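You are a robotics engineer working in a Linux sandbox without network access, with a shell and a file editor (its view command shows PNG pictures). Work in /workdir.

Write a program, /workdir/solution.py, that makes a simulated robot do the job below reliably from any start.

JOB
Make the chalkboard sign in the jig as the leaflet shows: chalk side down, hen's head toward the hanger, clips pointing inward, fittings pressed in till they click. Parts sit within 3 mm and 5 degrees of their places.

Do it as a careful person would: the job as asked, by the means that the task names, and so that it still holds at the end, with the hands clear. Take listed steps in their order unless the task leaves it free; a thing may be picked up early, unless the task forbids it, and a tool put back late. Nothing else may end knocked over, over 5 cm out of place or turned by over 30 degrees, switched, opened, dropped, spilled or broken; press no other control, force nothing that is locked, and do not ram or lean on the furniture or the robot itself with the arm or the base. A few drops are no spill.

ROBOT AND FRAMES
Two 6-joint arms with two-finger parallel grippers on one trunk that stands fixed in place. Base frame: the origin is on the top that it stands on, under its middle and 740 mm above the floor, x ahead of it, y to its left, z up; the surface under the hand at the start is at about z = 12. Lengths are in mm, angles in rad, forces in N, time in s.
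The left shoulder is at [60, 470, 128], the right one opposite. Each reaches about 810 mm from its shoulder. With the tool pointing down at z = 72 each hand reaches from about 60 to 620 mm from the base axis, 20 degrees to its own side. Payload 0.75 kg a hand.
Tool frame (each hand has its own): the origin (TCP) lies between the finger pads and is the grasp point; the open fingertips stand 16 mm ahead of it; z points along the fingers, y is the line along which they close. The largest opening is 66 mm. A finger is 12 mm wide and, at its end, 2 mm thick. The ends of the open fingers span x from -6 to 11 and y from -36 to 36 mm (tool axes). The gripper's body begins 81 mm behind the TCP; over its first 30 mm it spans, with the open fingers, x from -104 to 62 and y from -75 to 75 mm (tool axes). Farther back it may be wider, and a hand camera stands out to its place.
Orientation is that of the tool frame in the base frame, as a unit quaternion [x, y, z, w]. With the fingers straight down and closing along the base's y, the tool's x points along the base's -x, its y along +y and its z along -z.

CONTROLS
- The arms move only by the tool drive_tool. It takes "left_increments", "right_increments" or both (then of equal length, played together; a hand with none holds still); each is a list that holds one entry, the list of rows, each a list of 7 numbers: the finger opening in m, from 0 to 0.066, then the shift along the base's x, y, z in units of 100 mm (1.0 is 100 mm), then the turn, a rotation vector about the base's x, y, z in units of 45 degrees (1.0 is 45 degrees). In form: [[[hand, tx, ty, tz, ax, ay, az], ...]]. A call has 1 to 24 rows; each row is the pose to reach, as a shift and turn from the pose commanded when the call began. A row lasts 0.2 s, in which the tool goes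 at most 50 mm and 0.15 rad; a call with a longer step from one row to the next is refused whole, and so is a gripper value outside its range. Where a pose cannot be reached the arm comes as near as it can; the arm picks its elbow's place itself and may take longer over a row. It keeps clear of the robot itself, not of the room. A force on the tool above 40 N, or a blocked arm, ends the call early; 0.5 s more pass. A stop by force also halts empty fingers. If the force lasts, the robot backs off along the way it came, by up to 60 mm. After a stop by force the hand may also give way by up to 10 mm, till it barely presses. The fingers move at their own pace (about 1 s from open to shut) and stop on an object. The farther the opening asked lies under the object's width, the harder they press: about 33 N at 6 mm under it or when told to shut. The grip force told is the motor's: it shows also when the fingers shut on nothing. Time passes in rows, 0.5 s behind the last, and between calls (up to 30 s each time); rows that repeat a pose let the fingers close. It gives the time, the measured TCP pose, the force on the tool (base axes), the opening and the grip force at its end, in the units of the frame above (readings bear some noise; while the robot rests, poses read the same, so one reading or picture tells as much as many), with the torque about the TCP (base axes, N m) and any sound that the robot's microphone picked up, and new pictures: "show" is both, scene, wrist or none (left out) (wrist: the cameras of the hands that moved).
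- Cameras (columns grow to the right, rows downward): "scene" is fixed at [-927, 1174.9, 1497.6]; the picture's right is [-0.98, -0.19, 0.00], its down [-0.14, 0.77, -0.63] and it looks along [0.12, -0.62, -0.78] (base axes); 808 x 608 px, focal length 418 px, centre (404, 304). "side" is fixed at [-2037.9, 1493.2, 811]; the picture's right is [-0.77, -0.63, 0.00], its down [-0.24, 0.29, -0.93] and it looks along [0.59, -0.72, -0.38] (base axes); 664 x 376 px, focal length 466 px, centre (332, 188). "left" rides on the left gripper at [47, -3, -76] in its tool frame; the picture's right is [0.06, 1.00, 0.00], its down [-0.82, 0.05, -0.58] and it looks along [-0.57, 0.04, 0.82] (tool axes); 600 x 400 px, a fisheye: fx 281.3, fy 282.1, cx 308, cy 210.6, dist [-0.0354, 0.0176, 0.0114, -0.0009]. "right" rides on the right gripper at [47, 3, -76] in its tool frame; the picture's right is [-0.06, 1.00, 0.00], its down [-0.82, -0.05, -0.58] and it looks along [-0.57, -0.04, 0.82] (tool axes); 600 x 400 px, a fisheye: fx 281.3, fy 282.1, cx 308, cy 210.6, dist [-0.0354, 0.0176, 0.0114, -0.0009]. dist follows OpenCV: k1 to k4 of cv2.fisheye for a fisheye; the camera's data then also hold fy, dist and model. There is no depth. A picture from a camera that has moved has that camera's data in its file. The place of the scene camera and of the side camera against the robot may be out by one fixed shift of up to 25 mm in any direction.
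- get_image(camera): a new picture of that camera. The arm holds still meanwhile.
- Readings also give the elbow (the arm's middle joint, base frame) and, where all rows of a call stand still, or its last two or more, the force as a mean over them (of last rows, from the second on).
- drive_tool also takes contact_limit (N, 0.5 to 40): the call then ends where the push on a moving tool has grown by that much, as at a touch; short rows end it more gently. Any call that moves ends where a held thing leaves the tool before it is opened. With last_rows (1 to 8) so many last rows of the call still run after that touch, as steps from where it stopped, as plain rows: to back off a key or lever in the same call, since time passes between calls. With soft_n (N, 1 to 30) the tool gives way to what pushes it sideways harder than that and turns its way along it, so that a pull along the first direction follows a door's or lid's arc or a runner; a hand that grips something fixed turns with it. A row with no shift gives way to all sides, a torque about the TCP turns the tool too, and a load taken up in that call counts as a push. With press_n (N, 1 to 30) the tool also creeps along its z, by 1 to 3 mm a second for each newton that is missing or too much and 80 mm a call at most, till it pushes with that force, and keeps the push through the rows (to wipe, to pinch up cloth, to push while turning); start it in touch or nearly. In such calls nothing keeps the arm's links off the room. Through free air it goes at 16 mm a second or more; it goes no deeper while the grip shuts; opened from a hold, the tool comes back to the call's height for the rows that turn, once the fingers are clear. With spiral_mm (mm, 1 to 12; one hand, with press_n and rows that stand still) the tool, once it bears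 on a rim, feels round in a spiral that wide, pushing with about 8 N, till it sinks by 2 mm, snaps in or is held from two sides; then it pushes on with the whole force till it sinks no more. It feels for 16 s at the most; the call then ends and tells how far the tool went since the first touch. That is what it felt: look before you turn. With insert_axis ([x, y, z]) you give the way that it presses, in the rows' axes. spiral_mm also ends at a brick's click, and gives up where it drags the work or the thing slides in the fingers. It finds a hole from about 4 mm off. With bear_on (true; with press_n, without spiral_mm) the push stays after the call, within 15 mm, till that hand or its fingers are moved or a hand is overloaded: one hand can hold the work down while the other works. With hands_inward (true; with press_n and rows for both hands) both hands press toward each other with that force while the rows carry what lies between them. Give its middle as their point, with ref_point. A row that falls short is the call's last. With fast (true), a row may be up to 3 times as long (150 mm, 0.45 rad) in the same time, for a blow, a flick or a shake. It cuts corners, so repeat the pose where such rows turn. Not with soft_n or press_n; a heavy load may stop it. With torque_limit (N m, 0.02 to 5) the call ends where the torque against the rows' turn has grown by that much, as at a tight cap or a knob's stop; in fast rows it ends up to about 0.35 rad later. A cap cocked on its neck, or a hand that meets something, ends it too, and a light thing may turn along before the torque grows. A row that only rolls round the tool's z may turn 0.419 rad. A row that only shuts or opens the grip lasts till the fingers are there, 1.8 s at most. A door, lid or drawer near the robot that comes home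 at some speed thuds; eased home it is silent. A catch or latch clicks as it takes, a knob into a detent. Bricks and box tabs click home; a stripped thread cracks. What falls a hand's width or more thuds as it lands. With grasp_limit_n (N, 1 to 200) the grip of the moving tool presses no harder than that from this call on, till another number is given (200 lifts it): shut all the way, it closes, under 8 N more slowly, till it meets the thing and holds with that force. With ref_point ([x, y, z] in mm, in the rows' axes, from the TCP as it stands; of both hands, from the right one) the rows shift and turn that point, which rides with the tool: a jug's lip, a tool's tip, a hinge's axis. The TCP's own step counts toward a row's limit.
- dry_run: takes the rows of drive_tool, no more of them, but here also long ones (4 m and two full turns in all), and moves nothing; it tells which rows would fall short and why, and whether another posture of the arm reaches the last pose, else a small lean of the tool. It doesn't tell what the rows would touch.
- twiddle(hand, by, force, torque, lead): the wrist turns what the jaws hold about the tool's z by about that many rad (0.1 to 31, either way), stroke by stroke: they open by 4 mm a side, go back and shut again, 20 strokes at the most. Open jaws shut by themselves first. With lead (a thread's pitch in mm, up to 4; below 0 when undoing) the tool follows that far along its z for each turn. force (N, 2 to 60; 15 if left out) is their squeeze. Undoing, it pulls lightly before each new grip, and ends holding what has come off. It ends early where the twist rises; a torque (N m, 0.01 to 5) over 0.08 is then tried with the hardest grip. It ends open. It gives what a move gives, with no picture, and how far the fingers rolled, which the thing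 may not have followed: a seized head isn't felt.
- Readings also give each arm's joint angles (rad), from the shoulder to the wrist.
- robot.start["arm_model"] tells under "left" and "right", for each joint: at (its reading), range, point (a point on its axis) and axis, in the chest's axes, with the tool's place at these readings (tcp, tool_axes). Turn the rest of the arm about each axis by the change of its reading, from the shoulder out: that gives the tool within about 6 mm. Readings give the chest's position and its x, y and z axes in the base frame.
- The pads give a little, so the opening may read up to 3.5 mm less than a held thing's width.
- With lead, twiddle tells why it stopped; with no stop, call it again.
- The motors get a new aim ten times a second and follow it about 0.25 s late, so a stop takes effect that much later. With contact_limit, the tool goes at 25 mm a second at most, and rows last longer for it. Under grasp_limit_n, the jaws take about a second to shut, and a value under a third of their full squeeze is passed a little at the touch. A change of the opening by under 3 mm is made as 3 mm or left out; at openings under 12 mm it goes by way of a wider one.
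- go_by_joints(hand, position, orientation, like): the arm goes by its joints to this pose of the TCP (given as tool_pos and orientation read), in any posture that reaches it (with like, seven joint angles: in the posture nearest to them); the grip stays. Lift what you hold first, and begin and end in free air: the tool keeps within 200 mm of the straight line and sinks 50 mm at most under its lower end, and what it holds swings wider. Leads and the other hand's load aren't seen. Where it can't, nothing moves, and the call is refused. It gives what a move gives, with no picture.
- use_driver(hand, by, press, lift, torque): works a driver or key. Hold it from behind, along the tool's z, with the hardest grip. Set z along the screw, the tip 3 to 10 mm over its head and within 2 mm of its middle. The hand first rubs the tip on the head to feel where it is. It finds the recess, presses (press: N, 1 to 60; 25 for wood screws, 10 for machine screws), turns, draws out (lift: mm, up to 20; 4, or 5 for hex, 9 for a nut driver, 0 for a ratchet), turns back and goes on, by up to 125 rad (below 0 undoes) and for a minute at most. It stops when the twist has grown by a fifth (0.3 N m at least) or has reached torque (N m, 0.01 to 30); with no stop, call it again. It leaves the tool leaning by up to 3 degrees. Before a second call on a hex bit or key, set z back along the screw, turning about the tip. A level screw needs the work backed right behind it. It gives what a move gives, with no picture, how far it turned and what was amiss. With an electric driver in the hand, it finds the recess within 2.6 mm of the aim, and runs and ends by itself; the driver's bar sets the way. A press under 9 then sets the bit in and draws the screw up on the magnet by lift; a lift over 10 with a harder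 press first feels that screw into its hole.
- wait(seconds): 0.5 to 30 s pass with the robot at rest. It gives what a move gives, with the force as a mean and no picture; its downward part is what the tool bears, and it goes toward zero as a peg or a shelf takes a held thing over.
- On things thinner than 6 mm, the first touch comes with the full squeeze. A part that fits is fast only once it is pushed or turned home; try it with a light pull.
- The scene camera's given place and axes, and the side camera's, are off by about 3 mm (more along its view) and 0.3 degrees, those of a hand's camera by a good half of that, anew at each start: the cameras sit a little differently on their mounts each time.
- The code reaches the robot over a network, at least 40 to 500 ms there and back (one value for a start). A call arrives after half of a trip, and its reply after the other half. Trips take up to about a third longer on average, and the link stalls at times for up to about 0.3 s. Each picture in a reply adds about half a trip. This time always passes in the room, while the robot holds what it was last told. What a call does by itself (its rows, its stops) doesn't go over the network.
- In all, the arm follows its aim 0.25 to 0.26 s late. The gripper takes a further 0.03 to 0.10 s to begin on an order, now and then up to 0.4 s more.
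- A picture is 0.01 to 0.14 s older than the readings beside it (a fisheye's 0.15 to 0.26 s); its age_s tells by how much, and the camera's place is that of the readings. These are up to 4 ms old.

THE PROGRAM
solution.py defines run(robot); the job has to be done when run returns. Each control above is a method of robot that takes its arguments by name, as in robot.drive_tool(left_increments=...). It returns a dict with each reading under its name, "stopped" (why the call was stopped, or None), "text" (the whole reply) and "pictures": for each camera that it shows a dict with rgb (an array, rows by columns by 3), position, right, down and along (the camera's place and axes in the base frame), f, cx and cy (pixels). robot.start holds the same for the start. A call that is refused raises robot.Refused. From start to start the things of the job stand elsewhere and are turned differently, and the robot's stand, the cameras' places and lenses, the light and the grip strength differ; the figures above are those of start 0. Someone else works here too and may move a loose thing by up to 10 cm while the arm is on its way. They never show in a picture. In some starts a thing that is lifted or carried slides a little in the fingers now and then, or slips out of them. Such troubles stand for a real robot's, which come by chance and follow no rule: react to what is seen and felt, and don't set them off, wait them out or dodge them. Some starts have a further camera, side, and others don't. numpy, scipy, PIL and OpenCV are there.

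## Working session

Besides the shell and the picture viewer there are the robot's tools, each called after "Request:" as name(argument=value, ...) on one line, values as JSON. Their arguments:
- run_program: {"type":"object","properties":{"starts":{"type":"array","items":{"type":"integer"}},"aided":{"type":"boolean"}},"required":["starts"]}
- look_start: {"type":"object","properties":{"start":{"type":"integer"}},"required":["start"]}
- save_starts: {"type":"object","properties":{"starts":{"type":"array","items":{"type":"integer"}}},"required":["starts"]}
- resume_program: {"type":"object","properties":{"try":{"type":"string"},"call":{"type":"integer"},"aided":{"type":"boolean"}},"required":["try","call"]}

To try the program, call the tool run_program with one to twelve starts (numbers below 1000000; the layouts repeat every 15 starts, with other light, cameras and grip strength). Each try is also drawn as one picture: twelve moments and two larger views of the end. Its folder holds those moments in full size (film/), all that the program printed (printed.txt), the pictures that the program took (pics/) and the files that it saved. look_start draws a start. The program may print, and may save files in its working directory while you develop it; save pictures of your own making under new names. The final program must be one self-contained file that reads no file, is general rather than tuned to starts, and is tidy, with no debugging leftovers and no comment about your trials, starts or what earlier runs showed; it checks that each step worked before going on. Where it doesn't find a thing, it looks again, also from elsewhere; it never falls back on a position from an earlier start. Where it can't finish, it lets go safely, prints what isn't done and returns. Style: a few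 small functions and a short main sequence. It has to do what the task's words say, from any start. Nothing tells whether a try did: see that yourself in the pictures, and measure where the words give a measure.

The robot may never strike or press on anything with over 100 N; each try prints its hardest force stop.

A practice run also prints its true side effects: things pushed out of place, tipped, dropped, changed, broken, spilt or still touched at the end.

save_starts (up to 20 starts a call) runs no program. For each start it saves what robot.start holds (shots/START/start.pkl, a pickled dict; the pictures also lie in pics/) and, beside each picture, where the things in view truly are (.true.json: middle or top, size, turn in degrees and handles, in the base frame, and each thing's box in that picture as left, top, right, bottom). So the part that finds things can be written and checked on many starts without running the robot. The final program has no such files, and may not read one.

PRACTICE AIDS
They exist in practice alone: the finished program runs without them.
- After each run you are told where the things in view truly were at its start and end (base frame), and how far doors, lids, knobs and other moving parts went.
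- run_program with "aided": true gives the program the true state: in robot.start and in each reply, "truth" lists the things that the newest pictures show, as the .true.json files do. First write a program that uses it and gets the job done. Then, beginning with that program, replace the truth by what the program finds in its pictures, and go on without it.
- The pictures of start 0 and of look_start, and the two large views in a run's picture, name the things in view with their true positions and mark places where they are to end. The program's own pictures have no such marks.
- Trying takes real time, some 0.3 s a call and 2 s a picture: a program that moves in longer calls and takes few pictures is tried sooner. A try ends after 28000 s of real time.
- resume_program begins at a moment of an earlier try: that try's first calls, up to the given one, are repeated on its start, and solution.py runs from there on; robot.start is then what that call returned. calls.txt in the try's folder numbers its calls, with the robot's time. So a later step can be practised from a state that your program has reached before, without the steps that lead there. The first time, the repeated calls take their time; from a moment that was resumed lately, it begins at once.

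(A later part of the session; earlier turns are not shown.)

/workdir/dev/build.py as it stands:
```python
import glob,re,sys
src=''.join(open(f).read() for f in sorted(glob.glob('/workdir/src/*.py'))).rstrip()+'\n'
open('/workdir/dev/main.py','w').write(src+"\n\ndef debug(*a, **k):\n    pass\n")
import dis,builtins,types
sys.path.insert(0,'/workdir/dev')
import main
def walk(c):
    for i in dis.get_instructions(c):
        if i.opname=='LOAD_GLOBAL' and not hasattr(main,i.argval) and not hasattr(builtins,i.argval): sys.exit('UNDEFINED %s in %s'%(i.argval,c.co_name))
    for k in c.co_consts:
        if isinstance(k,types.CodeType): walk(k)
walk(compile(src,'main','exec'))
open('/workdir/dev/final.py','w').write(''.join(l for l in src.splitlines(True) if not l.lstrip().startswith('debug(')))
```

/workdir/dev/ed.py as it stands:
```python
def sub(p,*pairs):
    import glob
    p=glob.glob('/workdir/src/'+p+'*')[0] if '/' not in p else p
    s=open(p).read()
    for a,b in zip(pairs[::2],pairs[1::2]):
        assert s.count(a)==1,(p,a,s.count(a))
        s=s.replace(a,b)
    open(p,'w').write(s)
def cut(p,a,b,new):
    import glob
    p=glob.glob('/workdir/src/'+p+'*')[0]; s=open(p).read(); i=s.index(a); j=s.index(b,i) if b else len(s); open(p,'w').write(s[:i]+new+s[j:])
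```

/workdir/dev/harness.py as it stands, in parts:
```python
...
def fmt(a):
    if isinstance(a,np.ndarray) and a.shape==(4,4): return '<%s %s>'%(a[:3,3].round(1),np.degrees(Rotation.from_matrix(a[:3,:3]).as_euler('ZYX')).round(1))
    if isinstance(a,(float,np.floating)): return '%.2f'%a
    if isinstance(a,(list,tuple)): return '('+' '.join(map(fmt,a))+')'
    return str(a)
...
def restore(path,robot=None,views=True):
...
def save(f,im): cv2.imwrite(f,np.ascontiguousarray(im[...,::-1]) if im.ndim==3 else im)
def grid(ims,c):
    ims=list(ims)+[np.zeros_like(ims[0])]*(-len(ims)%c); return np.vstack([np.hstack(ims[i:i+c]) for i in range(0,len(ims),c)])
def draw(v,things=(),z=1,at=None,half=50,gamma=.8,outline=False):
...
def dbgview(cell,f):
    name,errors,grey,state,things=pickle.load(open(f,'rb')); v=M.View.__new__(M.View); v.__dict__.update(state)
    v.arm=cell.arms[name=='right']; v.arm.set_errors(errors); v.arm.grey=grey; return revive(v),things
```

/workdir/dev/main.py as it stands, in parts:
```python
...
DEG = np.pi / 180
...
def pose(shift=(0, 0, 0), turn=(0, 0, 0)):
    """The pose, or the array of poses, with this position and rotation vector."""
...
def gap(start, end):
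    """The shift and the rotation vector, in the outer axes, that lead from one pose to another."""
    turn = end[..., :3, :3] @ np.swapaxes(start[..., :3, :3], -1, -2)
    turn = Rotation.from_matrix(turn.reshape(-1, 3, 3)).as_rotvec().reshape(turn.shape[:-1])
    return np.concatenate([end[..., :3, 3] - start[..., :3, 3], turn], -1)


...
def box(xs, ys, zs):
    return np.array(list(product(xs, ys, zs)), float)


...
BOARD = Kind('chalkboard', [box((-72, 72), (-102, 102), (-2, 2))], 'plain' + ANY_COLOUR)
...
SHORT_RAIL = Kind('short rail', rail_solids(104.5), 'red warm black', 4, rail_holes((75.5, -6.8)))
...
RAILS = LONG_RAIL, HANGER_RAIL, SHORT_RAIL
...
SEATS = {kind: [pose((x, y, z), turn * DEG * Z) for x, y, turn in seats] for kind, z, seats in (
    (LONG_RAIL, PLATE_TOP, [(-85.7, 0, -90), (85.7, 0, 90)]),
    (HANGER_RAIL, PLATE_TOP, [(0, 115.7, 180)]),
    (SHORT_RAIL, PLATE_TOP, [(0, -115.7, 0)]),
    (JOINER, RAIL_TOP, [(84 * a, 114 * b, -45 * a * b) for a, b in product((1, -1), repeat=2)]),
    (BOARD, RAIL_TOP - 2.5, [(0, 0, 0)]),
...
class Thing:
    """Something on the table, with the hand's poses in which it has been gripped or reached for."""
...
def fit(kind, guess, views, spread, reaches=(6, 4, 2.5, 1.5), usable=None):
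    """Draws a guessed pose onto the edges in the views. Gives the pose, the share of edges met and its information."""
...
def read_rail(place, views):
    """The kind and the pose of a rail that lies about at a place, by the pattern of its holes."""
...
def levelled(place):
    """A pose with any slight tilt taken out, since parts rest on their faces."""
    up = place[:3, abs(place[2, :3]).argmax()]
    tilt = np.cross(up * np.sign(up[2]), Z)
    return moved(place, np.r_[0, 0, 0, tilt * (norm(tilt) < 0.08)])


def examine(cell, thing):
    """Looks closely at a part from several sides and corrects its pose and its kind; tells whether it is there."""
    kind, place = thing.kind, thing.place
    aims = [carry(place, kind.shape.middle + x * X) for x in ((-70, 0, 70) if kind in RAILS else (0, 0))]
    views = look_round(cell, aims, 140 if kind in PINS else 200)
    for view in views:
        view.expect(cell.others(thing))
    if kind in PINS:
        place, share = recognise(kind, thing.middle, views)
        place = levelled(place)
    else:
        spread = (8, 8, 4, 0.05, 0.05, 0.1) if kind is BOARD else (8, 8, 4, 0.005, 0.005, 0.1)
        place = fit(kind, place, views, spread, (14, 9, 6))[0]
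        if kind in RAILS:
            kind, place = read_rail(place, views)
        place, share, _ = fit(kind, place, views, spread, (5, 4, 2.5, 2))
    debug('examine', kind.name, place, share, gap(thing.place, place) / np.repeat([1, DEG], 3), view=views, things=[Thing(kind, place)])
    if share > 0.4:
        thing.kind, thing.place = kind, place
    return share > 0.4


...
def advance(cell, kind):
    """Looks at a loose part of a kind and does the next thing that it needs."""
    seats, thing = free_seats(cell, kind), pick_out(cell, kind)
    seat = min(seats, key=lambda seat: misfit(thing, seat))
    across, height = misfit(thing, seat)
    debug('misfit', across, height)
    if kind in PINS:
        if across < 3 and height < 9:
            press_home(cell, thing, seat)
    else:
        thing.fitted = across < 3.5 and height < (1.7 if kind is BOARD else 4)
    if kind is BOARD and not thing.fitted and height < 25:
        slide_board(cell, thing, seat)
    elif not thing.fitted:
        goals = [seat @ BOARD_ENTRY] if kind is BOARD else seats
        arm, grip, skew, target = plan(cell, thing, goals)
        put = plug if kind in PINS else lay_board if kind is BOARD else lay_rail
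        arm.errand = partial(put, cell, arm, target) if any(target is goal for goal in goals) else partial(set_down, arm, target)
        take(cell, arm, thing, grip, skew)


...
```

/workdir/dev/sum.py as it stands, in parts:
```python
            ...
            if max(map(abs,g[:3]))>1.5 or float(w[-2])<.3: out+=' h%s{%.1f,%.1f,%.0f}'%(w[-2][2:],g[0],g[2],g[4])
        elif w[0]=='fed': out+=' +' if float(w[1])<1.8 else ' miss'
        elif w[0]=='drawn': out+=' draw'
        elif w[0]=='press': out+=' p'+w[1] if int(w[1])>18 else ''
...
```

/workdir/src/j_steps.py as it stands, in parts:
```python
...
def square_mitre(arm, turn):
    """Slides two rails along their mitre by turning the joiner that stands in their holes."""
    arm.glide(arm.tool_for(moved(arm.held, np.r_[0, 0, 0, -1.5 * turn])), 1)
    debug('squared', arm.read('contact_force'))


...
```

```bash
cd /workdir && sed -i 's/-1.5 \* turn\]/-1.3 * turn]/' src/j_steps.py && python3 dev/build.py && sed -i "s/out+=' +' if float(w\[1\])<1.8 else ' miss'/out+=' +' if w[1]=='True' else ' miss'/; s/        elif w\[0\]=='drawn': out+=' draw'/        elif w[0] in('drawn','squared'): out+=' '+w[0]/" dev/sum.py && cat > dev/t32.py <<'EOF'
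from harness import *
import itertools
u=np.repeat([1,DEG],3)
for d in sorted(glob.glob('runs/'+sys.argv[1])):
    cell,_=restore(sorted(glob.glob(d+'/n*.pkl'))[0]); print(d)
    fs=sorted(glob.glob(d+'/dbg/*examine.pkl'))
    items=[(f,)+dbgview(cell,f) for f in fs if int(f.split('/')[-1][:4])<230]
    for key,g in itertools.groupby(items,key=lambda it:it[2][0].place.tobytes()):
        g=list(g); t=g[0][2][0]; views=[x[1] for x in g]
        if t.kind not in RAILS: continue
        t0=time.time(); spread=(8,8,4,.005,.005,.1)
        kind,place=read_rail(t.place,views)
        place,share,_=fit(kind,place,views,spread,(5,4,2.5,2))
        print(' ',g[0][0][-16:-12],t.kind.name,'->',kind.name,gap(np.eye(4),inv(t.place)@place)/u,round(share,2),fmt(inv(cell.jig)@place),'%.1fs'%(time.time()-t0))
EOF
python3 dev/t32.py '031*'
```

```text
runs/031_start17
  0088 short rail -> short rail [ 0.05 -0.01 -0.23 -0.07  0.11 -0.03] 0.8 <[-271.4  184.9   -1.1] [138.3   0.3  -0.1]> 2.2s
  0095 short rail -> hanger rail [ 0.01  0.16 -0.16  0.08 -0.13 -0.05] 0.79 <[243.  330.6  -0.9] [ 2.9 -0.3  0.2]> 2.1s
  0101 long rail -> long rail [-0.    0.07 -0.09  0.15 -0.03 -0.03] 0.78 <[-101.2  337.1   -0.2] [-88.1  -0.2   0.3]> 2.1s
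  0128 long rail -> long rail [ 0.29  0.06 -0.22 -0.08  0.08 -0.05] 0.65 <[-85.9  -0.7  11.4] [-90.    0.   -0.3]> 2.0s
  0132 long rail -> long rail [-0.31  0.06 -0.22  0.06 -0.15 -0.  ] 0.9 <[ -5.4 311.2  -0.8] [-80.2  -0.2   0.2]> 2.0s
  0156 long rail -> long rail [ 0.17 -0.02 -0.1  -0.06 -0.09  0.02] 0.63 <[85.6  0.3 11.4] [90.   0.1 -0.5]> 2.1s
  0160 hanger rail -> hanger rail [-0.09  0.05 -0.08 -0.    0.05 -0.02] 0.81 <[243.2 330.5  -1.1] [ 2.9 -0.1  0.1]> 2.1s
  0192 hanger rail -> hanger rail [ 1.06 -0.12  0.87  0.06  0.04  0.04] 0.79 <[ -1.2 115.1  11.3] [-179.8   -0.     0.2]> 2.0s
  0196 short rail -> short rail [ 0.14  0.02 -0.19 -0.11 -0.01 -0.03] 0.82 <[-271.7  185.4   -0.5] [138.3   0.1  -0.3]> 2.1s
  0224 short rail -> short rail [ 1.26  0.12  0.36 -0.1   0.29 -0.07] 0.61 <[   1.1 -118.1   10.3] [-0.1 -0.6 -1.9]> 2.1s
runs/031_start18
  0087 short rail -> short rail [ 0.06  0.07 -0.16  0.01  0.04 -0.05] 0.76 <[-63.4 370.8  -0.7] [86.5  0.2  0.1]> 2.1s
  0093 short rail -> hanger rail [-0.03  0.12 -0.19  0.   -0.    0.  ] 0.83 <[206.3 310.   -0.7] [12.2  0.   0. ]> 2.1s
  0100 long rail -> long rail [-0.16 -0.   -0.12 -0.08 -0.04  0.04] 0.81 <[-253.5  204.7   -1.3] [56.6 -0.1 -0.1]> 2.0s
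  0127 long rail -> long rail [ 0.37  0.03 -0.05 -0.05  0.06 -0.05] 0.57 <[-85.4  -0.5  11.3] [-89.8  -0.1   0.1]> 2.1s
  0131 long rail -> long rail [-0.04  0.08 -0.14  0.04 -0.03  0.01] 0.83 <[ 31.1 348.2  -0.6] [-88.9  -0.1   0.1]> 2.1s
  0160 long rail -> long rail [-0.02  0.07 -0.09 -0.05 -0.11 -0.02] 0.59 <[86.3  1.  12.2] [90.1 -0.3 -0.4]> 2.1s
  0164 hanger rail -> hanger rail [-0.09  0.3  -0.54 -0.02 -0.08 -0.05] 0.81 <[206.4 309.8  -0.8] [12.2 -0.  -0. ]> 2.1s
  0190 hanger rail -> hanger rail [ 0.49  0.09 -0.14  0.02 -0.05 -0.07] 0.71 <[  0.7 114.9  11.4] [179.9   0.1   0.2]> 2.1s
  0194 short rail -> short rail [-0.1   0.04 -0.1  -0.01 -0.03  0.01] 0.65 <[-63.7 370.6  -1. ] [86.5  0.1  0.1]> 2.1s
  0217 short rail -> short rail [-0.83  0.38  1.28 -0.07  0.28 -0.15] 0.64 <[  -1.8 -117.4   10.3] [ 0.2 -0.9 -2.8]> 2.1s
runs/031_start19
  0087 short rail -> hanger rail [ 0.01 -0.    0.07  0.05 -0.05 -0.03] 0.86 <[178.9 356.4  -0.9] [-67.1  -0.1   0.1]> 2.1s
  0093 short rail -> short rail [ 0.06  0.02  0.03 -0.05  0.01 -0.02] 0.71 <[-272.1  196.5   -0.5] [132.7  -0.   -0.1]> 2.1s
  0099 long rail -> long rail [ 0.29  0.05 -0.17 -0.09  0.03 -0.04] 0.83 <[ 49.5 349.3  -0.8] [-90.3  -0.   -0.1]> 2.1s
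  0121 long rail -> long rail [ 0.12  0.1  -0.21  0.01  0.04 -0.01] 0.59 <[-85.9  -1.1  11.4] [-90.    0.1   0.1]> 2.1s
  0125 long rail -> long rail [ 0.29  0.03  0.01  0.    0.09 -0.04] 0.77 <[-74.3 350.6  -0.5] [102.6   0.2   0. ]> 2.1s
  0137 long rail -> long rail [-0.2   0.02  0.1   0.08 -0.04  0.03] 0.77 <[-70.9 350.3  -2. ] [102.8  -0.1  -0.3]> 2.1s
  0160 long rail -> long rail [ 0.06  0.01 -0.05 -0.05 -0.07  0.01] 0.61 <[85.  1. 11.] [90.   0.1 -0.1]> 2.1s
  0164 hanger rail -> hanger rail [-0.07  0.13 -0.14  0.15 -0.05 -0.04] 0.82 <[178.4 356.3  -0.6] [-67.1  -0.1   0.4]> 2.1s
  0188 hanger rail -> hanger rail [-0.3   0.05 -0.08 -0.01 -0.13 -0.03] 0.66 <[ -2.4 115.2  11.3] [180.    0.1   0.3]> 2.1s
  0192 short rail -> short rail [ 0.21 -0.03 -0.01  0.04  0.09 -0.08] 0.81 <[-272.6  197.    -0.9] [132.8   0.2   0. ]> 2.1s
  0217 short rail -> short rail [-2.87  0.6   1.95 -0.07  0.21 -0.04] 0.57 <[   0.5 -117.2   10.1] [ 0.3 -1.  -1.6]> 2.1s
runs/031_start23
  0086 short rail -> long rail [-29.13   0.02  -0.09   0.08  -0.    -0.02] 0.84 <[212.2 366.9  -0. ] [-60.4  -0.    0.2]> 2.1s
  0093 short rail -> hanger rail [ 0.17  0.1  -0.1   0.04  0.02 -0.02] 0.73 <[-294.    68.3   -0.9] [65.5  0.   0.1]> 2.1s
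  0099 long rail -> short rail [29.67  0.19  0.25  0.01  0.04 -0.03] 0.47 <[ 60.  335.4  -1.4] [-97.6   0.1   0. ]> 4.4s
  0121 long rail -> short rail [30.18 -0.04 -0.09 -0.06  0.   -0.03] 0.86 <[136.4 301.1  -0.7] [-97.9   0.1  -0.1]> 2.2s
  0141 long rail -> short rail [30.12  0.01  0.06  0.04  0.03 -0.07] 0.8 <[-86.5 -29.4  11.4] [-89.7   0.1  -0.1]> 2.1s
  0145 long rail -> long rail [ 0.03  0.03 -0.19 -0.06  0.03  0.01] 0.79 <[-94.7 338.6  -1.2] [-88.3   0.1  -0.1]> 2.1s
  0167 long rail -> long rail [ 0.22  0.04  0.06 -0.07  0.09 -0.01] 0.75 <[85.6  0.8 10.8] [89.9  0.1 -0.3]> 2.1s
  0171 hanger rail -> hanger rail [ 0.14  0.04 -0.1   0.02  0.12 -0.05] 0.75 <[-293.6   68.2   -1.2] [65.4  0.3  0.1]> 2.2s
  0193 hanger rail -> hanger rail [ 0.16  0.04 -0.08 -0.04 -0.   -0.03] 0.76 <[ -1.  114.7  10.9] [-179.9   -0.1    0.2]> 2.2s
  0197 short rail -> long rail [-30.33   0.04   0.02   0.05   0.07   0.08] 0.74 <[211.3 366.9  -1.5] [-60.5   0.    0.2]> 2.1s
  0220 short rail -> long rail [-28.25  -0.13  -0.69   0.02   0.06  -0.3 ] 0.27 <[ -31.5 -119.4   26.1] [ 1.1 -1.1 -2.6]> 2.1s
```

```bash
cd /workdir && cat > /tmp/e1.py <<'EOF'
import sys; sys.path.insert(0,'/workdir/dev')
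from ed import *
sub('i_',"""        spread = (8, 8, 4, 0.05, 0.05, 0.1) if kind is BOARD else (8, 8, 4, 0.005, 0.005, 0.1)
        place = fit(kind, place, views, spread, (14, 9, 6))[0]
""","""        spread = 8, 8, 4, 0.05, 0.05, 0.1
        place = fit(kind, levelled(place), views, spread, (14, 9, 6))[0]
""")
EOF
python3 /tmp/e1.py && python3 dev/build.py && sed -i 's/spread=(8,8,4,.005,.005,.1)/spread=(8,8,4,.05,.05,.1)/; s/kind,place=read_rail(t.place,views)/kind,place=read_rail(fit(t.kind,levelled(t.place),views,spread,(14,9,6))[0],views)/' dev/t32.py && python3 dev/t32.py '031*[83]' && cat > dev/t33.py <<'EOF'
from harness import *
u=np.repeat([1,DEG],3); ims=[]
for d in sorted(glob.glob('runs/'+sys.argv[1])):
    cell,_=restore(sorted(glob.glob(d+'/n*.pkl'))[0]); print(d)
    cps=sorted(int(f.split('/n')[-1][:-4]) for f in glob.glob(d+'/n*.pkl'))
    for f in sorted(glob.glob(d+'/dbg/*hold.pkl')):
        n=int(f.split('/')[-1][:4])
        if n>260: break
        v,(t,)=dbgview(cell,f)
        if t.kind not in RAILS: continue
        c2,_=restore(d+'/n%d.pkl'%max(c for c in cps if c<n)); h0=[a for a in c2.arms if a.load][0].first_hold
        T=v.camera@inv(v.arm.camera); h=inv(T)@t.place; v.camera=v.arm.camera
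        res=[fit(t.kind,pose(sl)@h0,[v],(3,.5,3,.01,.1,.02)) for sl in box((0,-6,6),[0],(0,6))]
        p,s,_=max(res,key=lambda r:r[1])
        print(' ',n,t.kind.name,'old',gap(np.eye(4),inv(h0)@h)/u,'new',gap(np.eye(4),inv(h0)@p)/u,round(s,2))
        ims.append(draw(v,[Thing(t.kind,p)],z=1))
save('v/a.png',grid(ims[:12],3))
EOF
rm -f v/a.png; python3 dev/t33.py '031*'; grep -h "laid\|misfit [0-9]\.\|misfit [0-9][0-9]\." runs/031_start1*/dbg.txt | awk '{gsub(/\[/,"",$1); if ($1+0<240) print}'
```

```text
runs/031_start18
  0087 short rail -> short rail [ 0.04  0.09 -0.13  0.    0.12 -0.06] 0.76 <[-63.4 370.8  -0.7] [86.5  0.3  0.1]> 2.2s
  0093 short rail -> hanger rail [-0.04  0.1  -0.19 -0.05  0.    0.01] 0.83 <[206.3 310.   -0.7] [12.2  0.  -0. ]> 2.1s
  0100 long rail -> long rail [-0.19 -0.23 -0.21 -0.82 -0.07  0.04] 0.81 <[-253.4  204.6   -1.4] [56.6 -0.1 -0.8]> 2.1s
  0127 long rail -> short rail [-25.49   2.51   6.52   0.56 -20.23 178.4 ] 0.36 <[-83.   25.4  17.8] [ 89.8  -0.3 -13.1]> 2.1s
  0131 long rail -> long rail [-0.05  0.16 -0.14  0.4  -0.05  0.01] 0.83 <[ 31.2 348.2  -0.6] [-88.9  -0.1   0.5]> 2.1s
  0160 long rail -> long rail [-0.02 -0.1  -0.04 -0.75 -0.17 -0.02] 0.6 <[86.5  1.  12.3] [90.1 -0.3 -1.1]> 2.1s
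  0164 hanger rail -> hanger rail [-0.07  0.24 -0.51 -0.17 -0.13 -0.07] 0.82 <[206.5 309.8  -0.8] [12.2 -0.1 -0.1]> 2.0s
  0190 hanger rail -> hanger rail [ 0.49  0.11 -0.14  0.09 -0.08 -0.08] 0.71 <[  0.7 114.9  11.4] [179.9   0.1   0.3]> 2.0s
  0194 short rail -> short rail [-0.14  0.04 -0.08 -0.05 -0.04  0.01] 0.64 <[-63.7 370.6  -1. ] [86.5  0.1  0. ]> 2.0s
  0217 short rail -> short rail [-0.89 -0.64  0.91 -3.38  1.2  -0.3 ] 0.72 <[  -1.9 -118.5   10. ] [-0.  -0.  -6.1]> 2.0s
runs/031_start23
  0086 short rail -> long rail [-29.16   0.07  -0.2    0.39   0.03  -0.05] 0.84 <[212.3 366.9  -0.2] [-60.5   0.    0.5]> 2.0s
  0093 short rail -> hanger rail [ 0.14  0.14 -0.12  0.12  0.06  0.02] 0.74 <[-294.1   68.3   -0.9] [65.5  0.   0.2]> 2.0s
  0099 long rail -> short rail [29.69  0.21  0.27  0.05  0.08 -0.06] 0.47 <[ 60.  335.4  -1.4] [-97.6   0.1   0.1]> 4.0s
  0121 long rail -> short rail [30.21 -0.22 -0.06 -0.73 -0.07 -0.04] 0.86 <[136.2 301.1  -0.7] [-97.9  -0.   -0.8]> 2.0s
  0141 long rail -> short rail [30.2   0.64  0.27  2.06  0.06 -0.07] 0.81 <[-85.8 -29.5  11.6] [-89.7   0.1   1.9]> 2.0s
  0145 long rail -> long rail [ 0.04 -0.1  -0.22 -0.59  0.08  0.01] 0.79 <[-94.8 338.5  -1.2] [-88.3   0.2  -0.6]> 2.0s
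  0167 long rail -> long rail [ 0.23 -0.55  0.02 -1.94  0.13  0.  ] 0.76 <[86.2  0.8 10.8] [89.9  0.1 -2.2]> 2.0s
  0171 hanger rail -> hanger rail [ 0.15  0.11 -0.1   0.26  0.21 -0.06] 0.76 <[-293.7   68.3   -1.2] [65.4  0.3  0.4]> 2.0s
  0193 hanger rail -> hanger rail [ 0.17 -0.61 -0.19 -2.02 -0.03 -0.01] 0.77 <[ -1.1 115.4  10.8] [-179.9   -0.1   -1.8]> 2.0s
  0197 short rail -> long rail [-30.34   0.18  -0.07   0.54   0.11   0.1 ] 0.74 <[211.4 367.   -1.6] [-60.5   0.1   0.7]> 2.0s
  0220 short rail -> long rail [-26.     2.14   1.08   6.46   7.18  -1.21] 0.63 <[ -29.3 -117.    27.8] [0.2 6.1 3.7]> 2.0s
runs/031_start17
  113 long rail old [ 0.17  0.35 -0.72 -0.26 -0.01 -0.19] new [ 0.99  0.36 -0.83 -0.24  0.14 -0.18] 0.81
  145 long rail old [ 0.48  0.34 -0.14 -0.2   0.   -0.17] new [ 1.28  0.36 -0.28 -0.18  0.15 -0.18] 0.71
  180 hanger rail old [-0.41 -0.04  0.08 -0.11  0.04 -0.1 ] new [ 0.25 -0.02  0.09 -0.15  0.27 -0.15] 0.77
  208 short rail old [-0.35 -0.09 -0.83 -0.02  0.08 -0.1 ] new [-0.11 -0.08 -0.8  -0.02  0.09 -0.11] 0.72
runs/031_start18
  112 long rail old [-1.04  0.28  0.29 -0.21  0.08  0.26] new [-0.54  0.29  0.2  -0.22  0.16  0.26] 0.77
  145 long rail old [-2.5   0.05 -0.81 -0.09 -0.4  -0.15] new [-0.93  0.04 -0.75 -0.16 -0.2  -0.16] 0.72
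  178 hanger rail old [-1.97  0.24 -7.71 -0.17  0.6   0.02] new [-1.91  0.24 -7.6  -0.2   0.73  0.03] 0.71
  204 short rail old [ 0.18  0.07  0.16 -0.06 -0.08 -0.17] new [ 0.7   0.08  0.18 -0.1   0.04 -0.2 ] 0.74
runs/031_start19
  109 long rail old [-0.78  0.31 -0.12 -0.23 -0.06 -0.02] new [ 0.32  0.32 -0.31 -0.19  0.08 -0.01] 0.79
  148 long rail old [-2.39  0.24  1.94 -0.08  0.55  0.44] new [-1.37  0.54  0.58 -0.12  0.07  0.27] 0.72
  175 hanger rail old [-0.04  0.31 -0.62 -0.12 -0.07 -0.09] new [ 0.61  0.31 -0.75 -0.25  0.13 -0.05] 0.68
  204 short rail old [-0.49 -0.03 -0.11 -0.16 -0.12  0.17] new [ 0.05 -0.01 -0.11 -0.11 -0.07  0.13] 0.72
  231 short rail old [-1.35  0.12  2.68  0.03  1.52  0.17] new [-1.61  0.12  2.62  0.08  1.52  0.16] 0.77
runs/031_start23
  131 long rail old [ 1.01  0.27 -0.67 -0.16 -0.03 -0.33] new [ 0.71  0.26 -0.72 -0.18 -0.11 -0.33] 0.59
  156 long rail old [-0.68  0.15 -0.87 -0.12  0.42  0.21] new [-0.84  0.17 -1.07 -0.08  0.42  0.21] 0.69
  181 hanger rail old [-0.1   0.01  0.48 -0.1  -0.01  0.01] new [ 0.27  0.01  0.56 -0.16  0.06 -0.02] 0.77
  208 short rail old [-1.54  0.29  0.45 -0.2  -0.03 -0.07] new [-1.74  0.29  0.44 -0.17 -0.12 -0.05] 0.8
122 427s/75] laid [ 0.02 -0.36 -0.55 -0.2 0.06 -0.05] (2.30 -3.20 10.10)
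130 440s/76] misfit 0.63 -0.20
150 493s/78] laid [ 0.04 -0.14 -0.44 -0.34 -0.45 -0.07] (1.70 -1.90 6.70)
158 509s/79] misfit 0.51 0.08
186 591s/83] laid [ 0.09 -0.33 -0.82 -0.05 -0. 0.22] (-0.50 1.50 6.40)
194 608s/85] misfit 1.08 -1.38
218 665s/88] laid [ 0.74 -0.73 2.52 -1.5 -0.92 -0.44] (5.10 -17.00 6.40)
226 680s/89] misfit 2.52 0.22
233 697s/93] misfit 83.99 -13.07
121 435s/80] laid [ 0.49 0.4 -0.54 -0.23 -0.2 0.15] (2.50 -4.30 11.70)
129 450s/82] misfit 0.85 -0.36
154 522s/85] laid [ 0.43 -0.72 -0.88 0.15 -0.22 0.05] (5.00 -5.30 9.50)
162 540s/86] misfit 1.41 0.81
184 607s/90] laid [ 1.04 -0.76 -0.81 -0.12 -0.19 0.28] (0.00 0.70 10.60)
192 621s/92] misfit 1.40 -0.23
211 666s/95] laid [-1.28 -0.42 0. -1.8 -0.72 0.01] (4.30 -20.90 5.30)
219 682s/96] misfit 2.93 0.14
115 436s/73] laid [-0.19 -0.33 -0.59 -0.02 -0.09 0.06] (0.30 1.40 7.50)
123 455s/74] misfit 1.06 -0.30
154 541s/79] laid [-0.58 -0.32 -0.09 -0.29 0.06 -0.04] (1.30 0.40 4.30)
162 556s/80] misfit 1.25 -0.63
182 617s/83] laid [-1.37 -0.36 -0.55 -0.21 -0.23 -0.02] (0.50 0.30 7.90)
190 632s/84] misfit 2.80 -0.27
211 690s/87] laid [-0.47 -0.49 -0.91 -1.4 -0.89 0. ] (4.30 -15.20 6.10)
219 707s/89] misfit 4.49 -1.19
237 748s/90] laid [ 0.42 0.55 -0.63 -0.16 -0.38 0.05] (1.20 1.20 7.00)
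```

View /workdir/v/a.png

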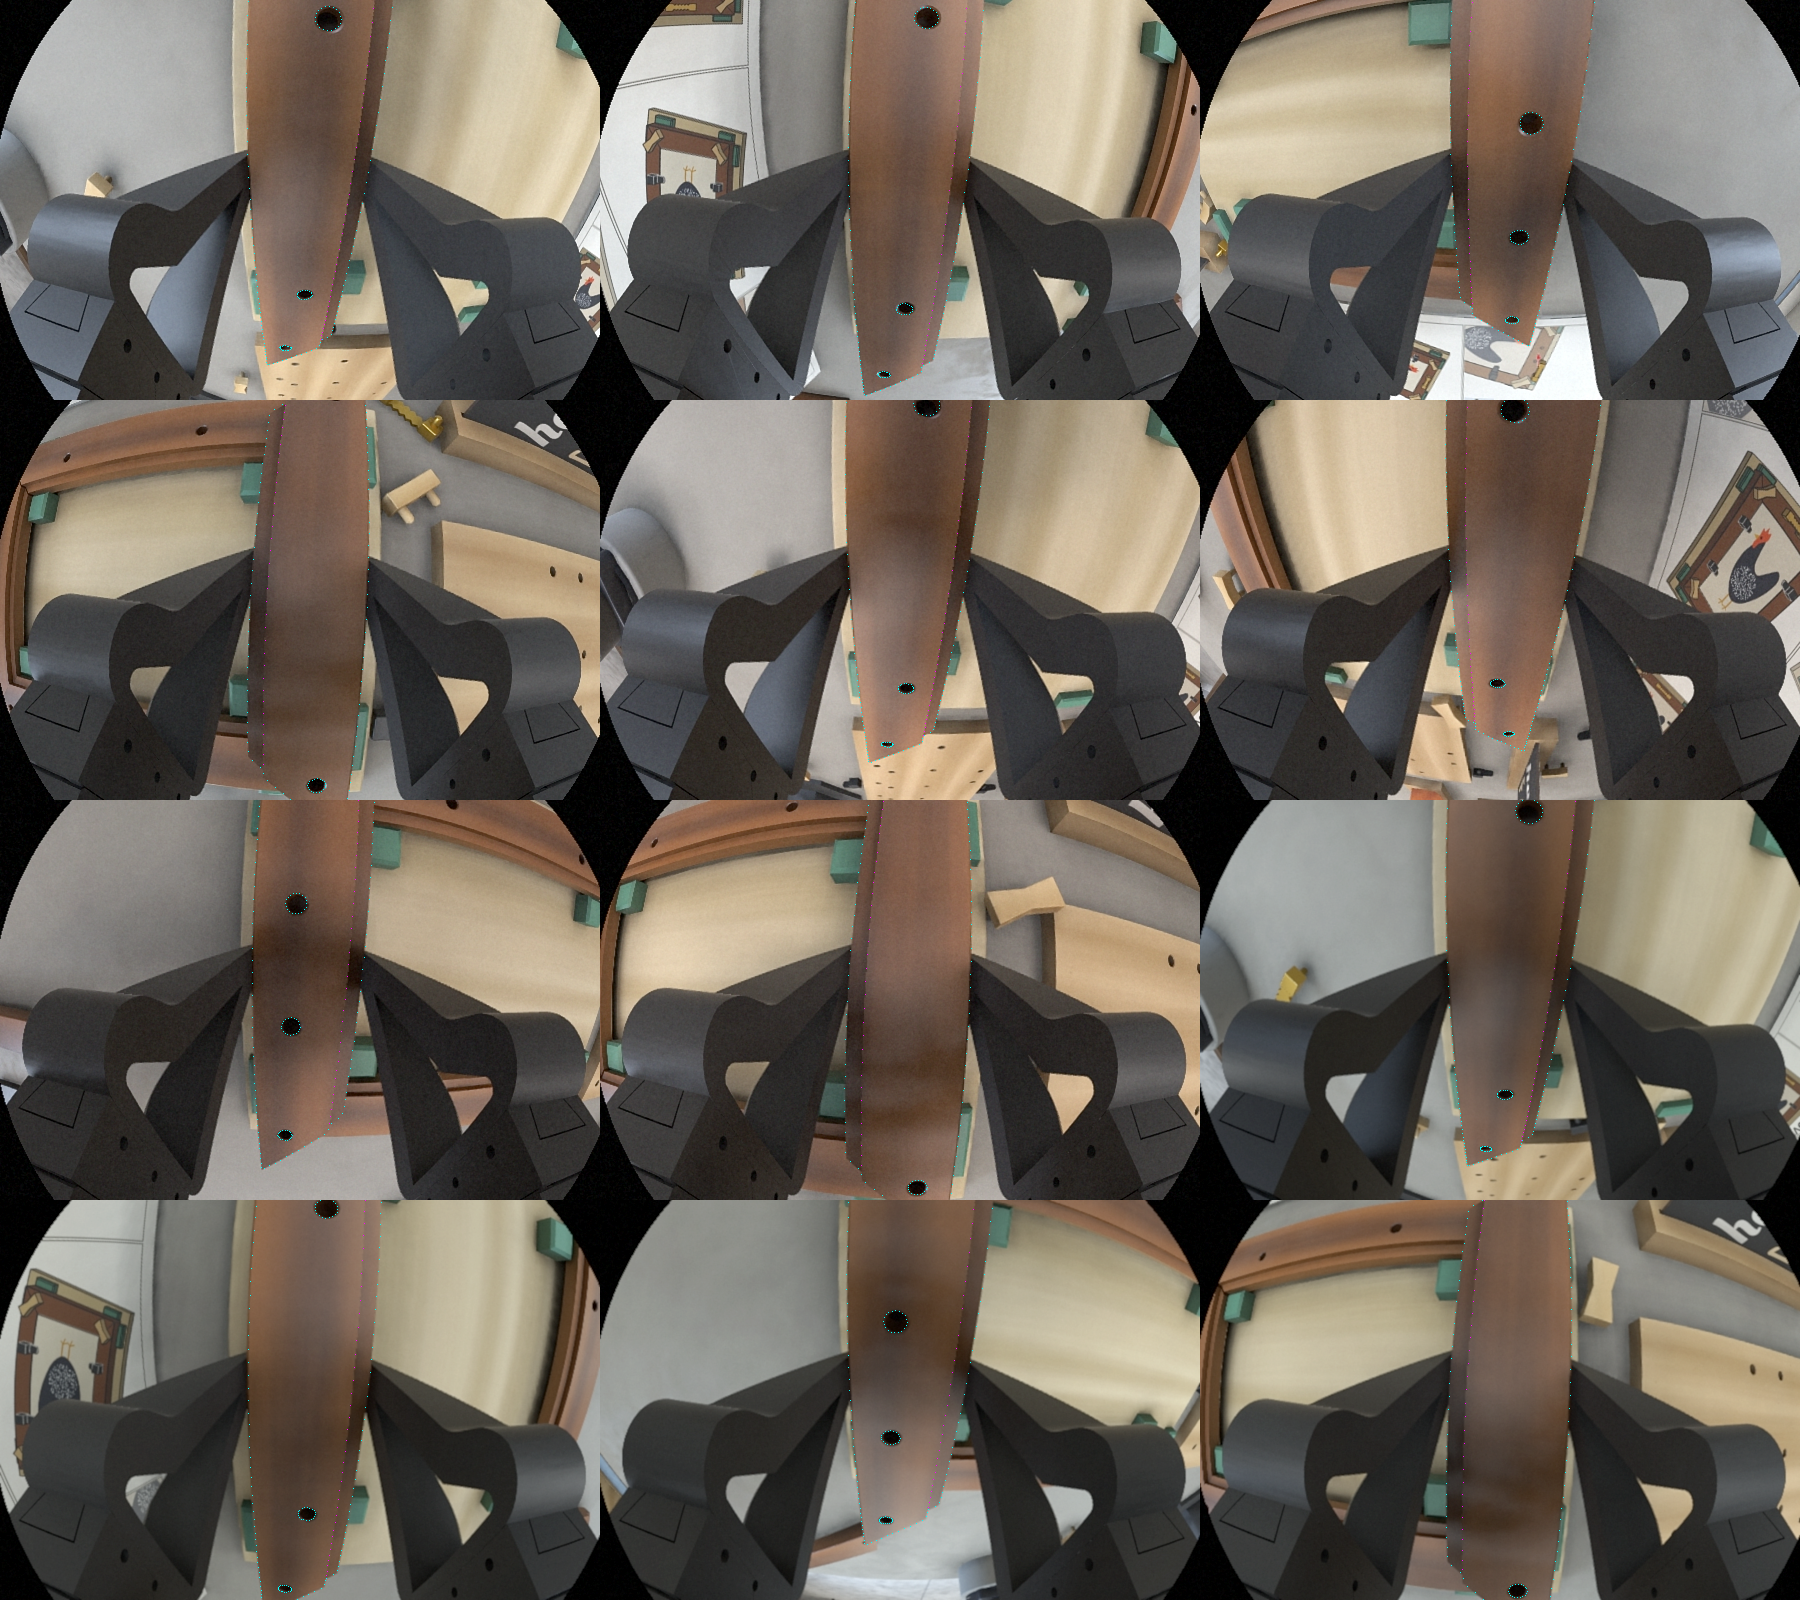

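```bash
cd /workdir && cat > dev/t34.py <<'EOF'
from harness import *
u=np.repeat([1,DEG],3); ims=[]
for d,n in (('runs/031_start18',217),('runs/031_start19',217),('runs/031_start17',224)):
    cell,_=restore(sorted(glob.glob(d+'/n*.pkl'))[0])
    items=[dbgview(cell,d+'/dbg/%04d_examine.pkl'%k) for k in (n,n+2)]
    views=[i[0] for i in items]; t=items[0][1][0]
    seat=cell.jig@SEATS[SHORT_RAIL][0]
    for g,sp in ((seat,(8,8,4,.005,.005,.1)),(seat,(8,8,4,.05,.05,.1)),(t.place,(8,8,4,.05,.05,.1))):
        p,s,_=fit(t.kind,g,views,sp,(9,6,5,4,2.5,2)); print([v.arm.name for v in views],gap(seat,p)/u,round(s,2))
        if sp[3]<.01: ims+=[draw(v,[Thing(t.kind,p)],z=1.5) for v in views]
save('v/a.png',grid(ims[:4],2))
EOF
rm -f v/a.png; python3 dev/t34.py
```

```text
['left', 'left'] [-1.77 -0.85 -1.61 -0.08  0.02 -0.04] 0.65
['left', 'left'] [-1.86 -2.31 -1.99 -4.66 -0.01 -0.02] 0.71
['left', 'left'] [-1.86 -2.59 -2.01 -5.53 -0.06  0.  ] 0.7
['left', 'left'] [ 0.06 -0.66 -0.91 -0.06  0.08 -0.11] 0.62
['left', 'left'] [-0.   -2.36 -1.49 -5.18  0.25 -0.05] 0.68
['left', 'left'] [ 0.06 -2.52 -1.58 -5.61  0.18 -0.05] 0.68
['left', 'left'] [ 0.61 -1.55 -0.88 -0.09  0.07 -0.27] 0.64
['left', 'left'] [ 0.41 -3.33 -1.51 -5.84  0.25 -0.21] 0.71
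['left', 'left'] [ 0.4  -3.41 -1.6  -6.11  0.23 -0.19] 0.72
```

View /workdir/v/a.png

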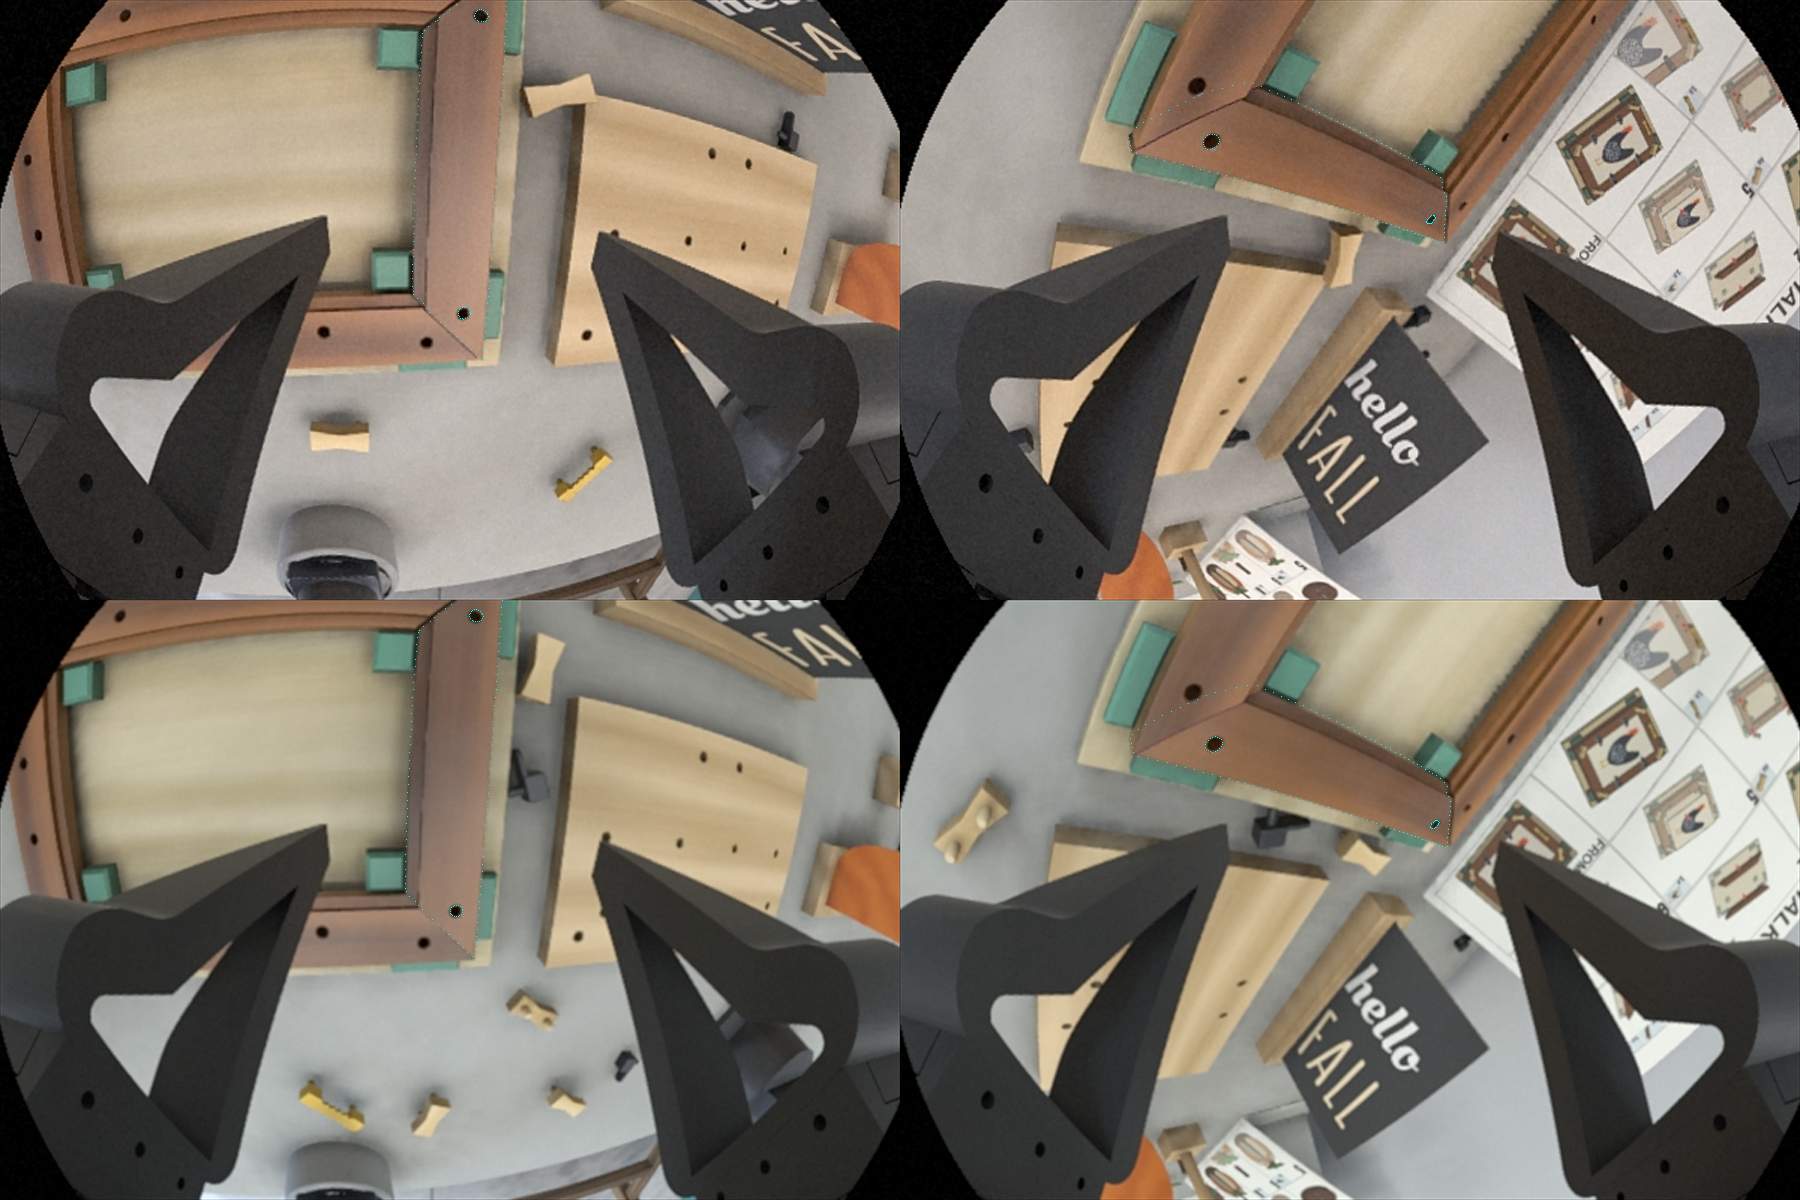

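```bash
cd /workdir && cat > /tmp/e1.py <<'EOF'
import sys; sys.path.insert(0,'/workdir/dev')
from ed import *
sub('i_',"""        spread = 8, 8, 4, 0.05, 0.05, 0.1
""","""        tilts = (0.05, 0.05) if kind is BOARD else 0.002 + 0.03 * place[:2, 1] ** 2
        spread = 8, 8, 4, *tilts, 0.1
""")
sub('j_',"thing.fitted = across < 3.5 and height < (1.7 if kind is BOARD else 4)","thing.fitted = across < 3.5 and height < 1.7 if kind is BOARD else across < 2.7 and height < 3")
EOF
python3 /tmp/e1.py && python3 dev/build.py && sed -i 's/spread=(8,8,4,.05,.05,.1)/spread=(8,8,4,*(0.002 + 0.03 * t.place[:2, 1] ** 2),.1)/' dev/t32.py && python3 dev/t32.py '031*' | cut -c1-150
```

```text
runs/031_start17
  0088 short rail -> short rail [ 0.11 -0.35 -0.26 -1.17  0.19 -0.  ] 0.82 <[-271.2  185.2   -1.1] [138.4   0.4  -1.2]> 2.0s
  0095 short rail -> hanger rail [ 0.03  0.13 -0.2  -0.1  -0.25 -0.09] 0.79 <[243.  330.6  -0.9] [ 2.9 -0.4  0. ]> 2.0s
  0101 long rail -> long rail [ 0.    0.02 -0.07 -0.07 -0.04 -0.04] 0.77 <[-101.2  337.1   -0.2] [-88.1  -0.2   0.1]> 2.0s
  0128 long rail -> long rail [ 0.31  0.11 -0.19  0.12  0.18 -0.01] 0.65 <[-85.9  -0.7  11.4] [-89.9   0.1  -0.1]> 2.1s
  0132 long rail -> long rail [-0.32  0.02 -0.27 -0.1  -0.23 -0.02] 0.9 <[ -5.4 311.2  -0.9] [-80.2  -0.3   0. ]> 2.0s
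  0156 long rail -> long rail [ 0.13  0.13  0.02  0.44 -0.14  0.03] 0.62 <[85.4  0.3 11.5] [90.  0. -0.]> 2.0s
  0160 hanger rail -> hanger rail [-0.09  0.01 -0.06 -0.13  0.11 -0.03] 0.82 <[243.2 330.4  -1.1] [ 2.9 -0.  -0. ]> 2.0s
  0192 hanger rail -> hanger rail [ 1.06 -0.16  0.86 -0.08  0.09  0.05] 0.79 <[ -1.2 115.1  11.3] [-179.8    0.     0.1]> 2.0s
  0196 short rail -> short rail [ 0.19 -0.4  -0.31 -1.45  0.02 -0.04] 0.83 <[-271.4  185.8   -0.6] [138.3   0.2  -1.6]> 2.1s
  0224 short rail -> short rail [ 0.71  0.89  1.05  1.72  1.15 -0.29] 0.64 <[   0.6 -117.3   11. ] [-0.3  0.2 -0.1]> 2.0s
runs/031_start18
  0087 short rail -> short rail [ 0.02  0.06 -0.15 -0.07  0.14 -0.05] 0.76 <[-63.4 370.8  -0.7] [86.5  0.3 -0. ]> 2.1s
  0093 short rail -> hanger rail [-0.02  0.11 -0.19 -0.01 -0.02 -0.  ] 0.83 <[206.4 310.   -0.7] [12.2  0.   0. ]> 2.1s
  0100 long rail -> long rail [-0.16 -0.15 -0.16 -0.56 -0.1   0.03] 0.8 <[-253.4  204.7   -1.3] [56.6 -0.1 -0.6]> 2.2s
  0127 long rail -> long rail [ 0.38 -0.   -0.07 -0.18  0.08 -0.06] 0.58 <[-85.4  -0.5  11.3] [-89.8  -0.1   0. ]> 2.4s
  0131 long rail -> long rail [-0.06  0.05 -0.13 -0.06 -0.03  0.01] 0.83 <[ 31.1 348.2  -0.5] [-88.9  -0.1   0. ]> 2.2s
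  0160 long rail -> long rail [-0.06  0.13 -0.14  0.27 -0.17 -0.03] 0.58 <[86.2  0.9 12.2] [90.1 -0.3 -0. ]> 2.0s
  0164 hanger rail -> hanger rail [-0.08  0.27 -0.5  -0.08 -0.09 -0.05] 0.81 <[206.4 309.8  -0.8] [12.2 -0.1 -0.1]> 2.0s
  0190 hanger rail -> hanger rail [ 0.48  0.02 -0.1  -0.19 -0.08 -0.08] 0.71 <[  0.7 115.   11.4] [179.9   0.1   0. ]> 2.2s
  0194 short rail -> short rail [-0.12  0.03 -0.11 -0.08 -0.05  0.01] 0.65 <[-63.7 370.6  -1. ] [86.5  0.1  0. ]> 2.0s
  0217 short rail -> short rail [-0.75  1.23  1.4   2.66  1.25 -0.41] 0.64 <[  -1.8 -116.6   10.4] [-0.1  0.  -0.1]> 2.0s
runs/031_start19
  0087 short rail -> hanger rail [ 0.02  0.01  0.09  0.14 -0.13 -0.04] 0.86 <[178.9 356.4  -0.9] [-67.1  -0.1   0.2]> 2.1s
  0093 short rail -> short rail [ 0.13 -0.22 -0.13 -0.82 -0.   -0.03] 0.72 <[-272.   196.7   -0.7] [132.7  -0.   -0.9]> 2.3s
  0099 long rail -> long rail [ 0.28  0.06 -0.18 -0.02  0.03 -0.03] 0.83 <[ 49.5 349.3  -0.8] [-90.3  -0.   -0.1]> 2.1s
  0121 long rail -> long rail [ 0.12  0.06 -0.17 -0.08  0.09  0.02] 0.6 <[-85.9  -1.1  11.5] [-89.9   0.1   0. ]> 2.1s
  0125 long rail -> long rail [ 0.34  0.04  0.01  0.04  0.21 -0.01] 0.77 <[-74.3 350.6  -0.5] [102.6   0.3   0.1]> 2.1s
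  0137 long rail -> long rail [-0.16  0.09  0.    0.34 -0.11  0.04] 0.77 <[-71.  350.3  -2.1] [102.8  -0.2  -0. ]> 2.1s
  0160 long rail -> long rail [ 0.04  0.03 -0.06  0.05 -0.1   0.01] 0.61 <[85.  1. 11.] [90.  0. -0.]> 2.0s
  0164 hanger rail -> hanger rail [-0.06  0.17 -0.12  0.3  -0.06 -0.05] 0.82 <[178.4 356.3  -0.5] [-67.1  -0.1   0.5]> 2.1s
  0188 hanger rail -> hanger rail [-0.27 -0.04 -0.03 -0.32 -0.28 -0.07] 0.67 <[ -2.4 115.3  11.3] [179.9  -0.1   0. ]> 2.1s
  0192 short rail -> short rail [ 0.21  0.03  0.02  0.19  0.16 -0.11] 0.81 <[-272.6  196.9   -0.8] [132.8   0.2   0.2]> 2.1s
  0217 short rail -> short rail [-3.31  1.44  2.92  1.51  1.38 -0.45] 0.63 <[   0.1 -116.4   11. ] [-0.1  0.2 -0.1]> 2.0s
runs/031_start23
  0086 short rail -> long rail [-29.14   0.06  -0.16   0.32   0.04  -0.05] 0.84 <[212.3 366.9  -0.1] [-60.5   0.    0.4]> 2.2s
  0093 short rail -> hanger rail [ 0.14  0.15 -0.14  0.09  0.06  0.01] 0.74 <[-294.1   68.3   -1. ] [65.5  0.   0.2]> 2.1s
  0099 long rail -> short rail [29.66  0.18  0.24 -0.02  0.08 -0.05] 0.47 <[ 60.  335.4  -1.5] [-97.6   0.1   0. ]> 4.1s
  0121 long rail -> short rail [30.22 -0.03 -0.08  0.01  0.04 -0.03] 0.86 <[136.4 301.1  -0.7] [-97.9   0.1  -0.1]> 2.0s
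  0141 long rail -> short rail [30.09  0.06  0.06  0.15  0.04 -0.06] 0.8 <[-86.4 -29.4  11.4] [-89.7   0.1   0. ]> 2.0s
  0145 long rail -> long rail [ 0.03  0.05 -0.19  0.02  0.06  0.01] 0.79 <[-94.6 338.6  -1.2] [-88.3   0.2  -0. ]> 2.1s
  0167 long rail -> long rail [ 0.21  0.11  0.07  0.18  0.16 -0.01] 0.74 <[85.5  0.8 10.8] [89.9  0.1 -0. ]> 2.0s
  0171 hanger rail -> hanger rail [ 0.13  0.03 -0.12 -0.01  0.17 -0.05] 0.75 <[-293.6   68.2   -1.2] [65.4  0.3  0.1]> 2.0s
  0193 hanger rail -> hanger rail [ 0.18 -0.04 -0.12 -0.23 -0.02 -0.03] 0.77 <[ -1.1 114.8  10.9] [-179.9   -0.1   -0. ]> 2.0s
  0197 short rail -> long rail [-30.32   0.12   0.01   0.35   0.11   0.08] 0.74 <[211.4 367.   -1.5] [-60.5   0.1   0.5]> 2.1s
  0220 short rail -> long rail [-26.09   1.21   1.64   2.86   6.99  -1.06] 0.53 <[ -29.4 -117.9   28.4] [0.2 5.8 0.1]> 2.1s
```

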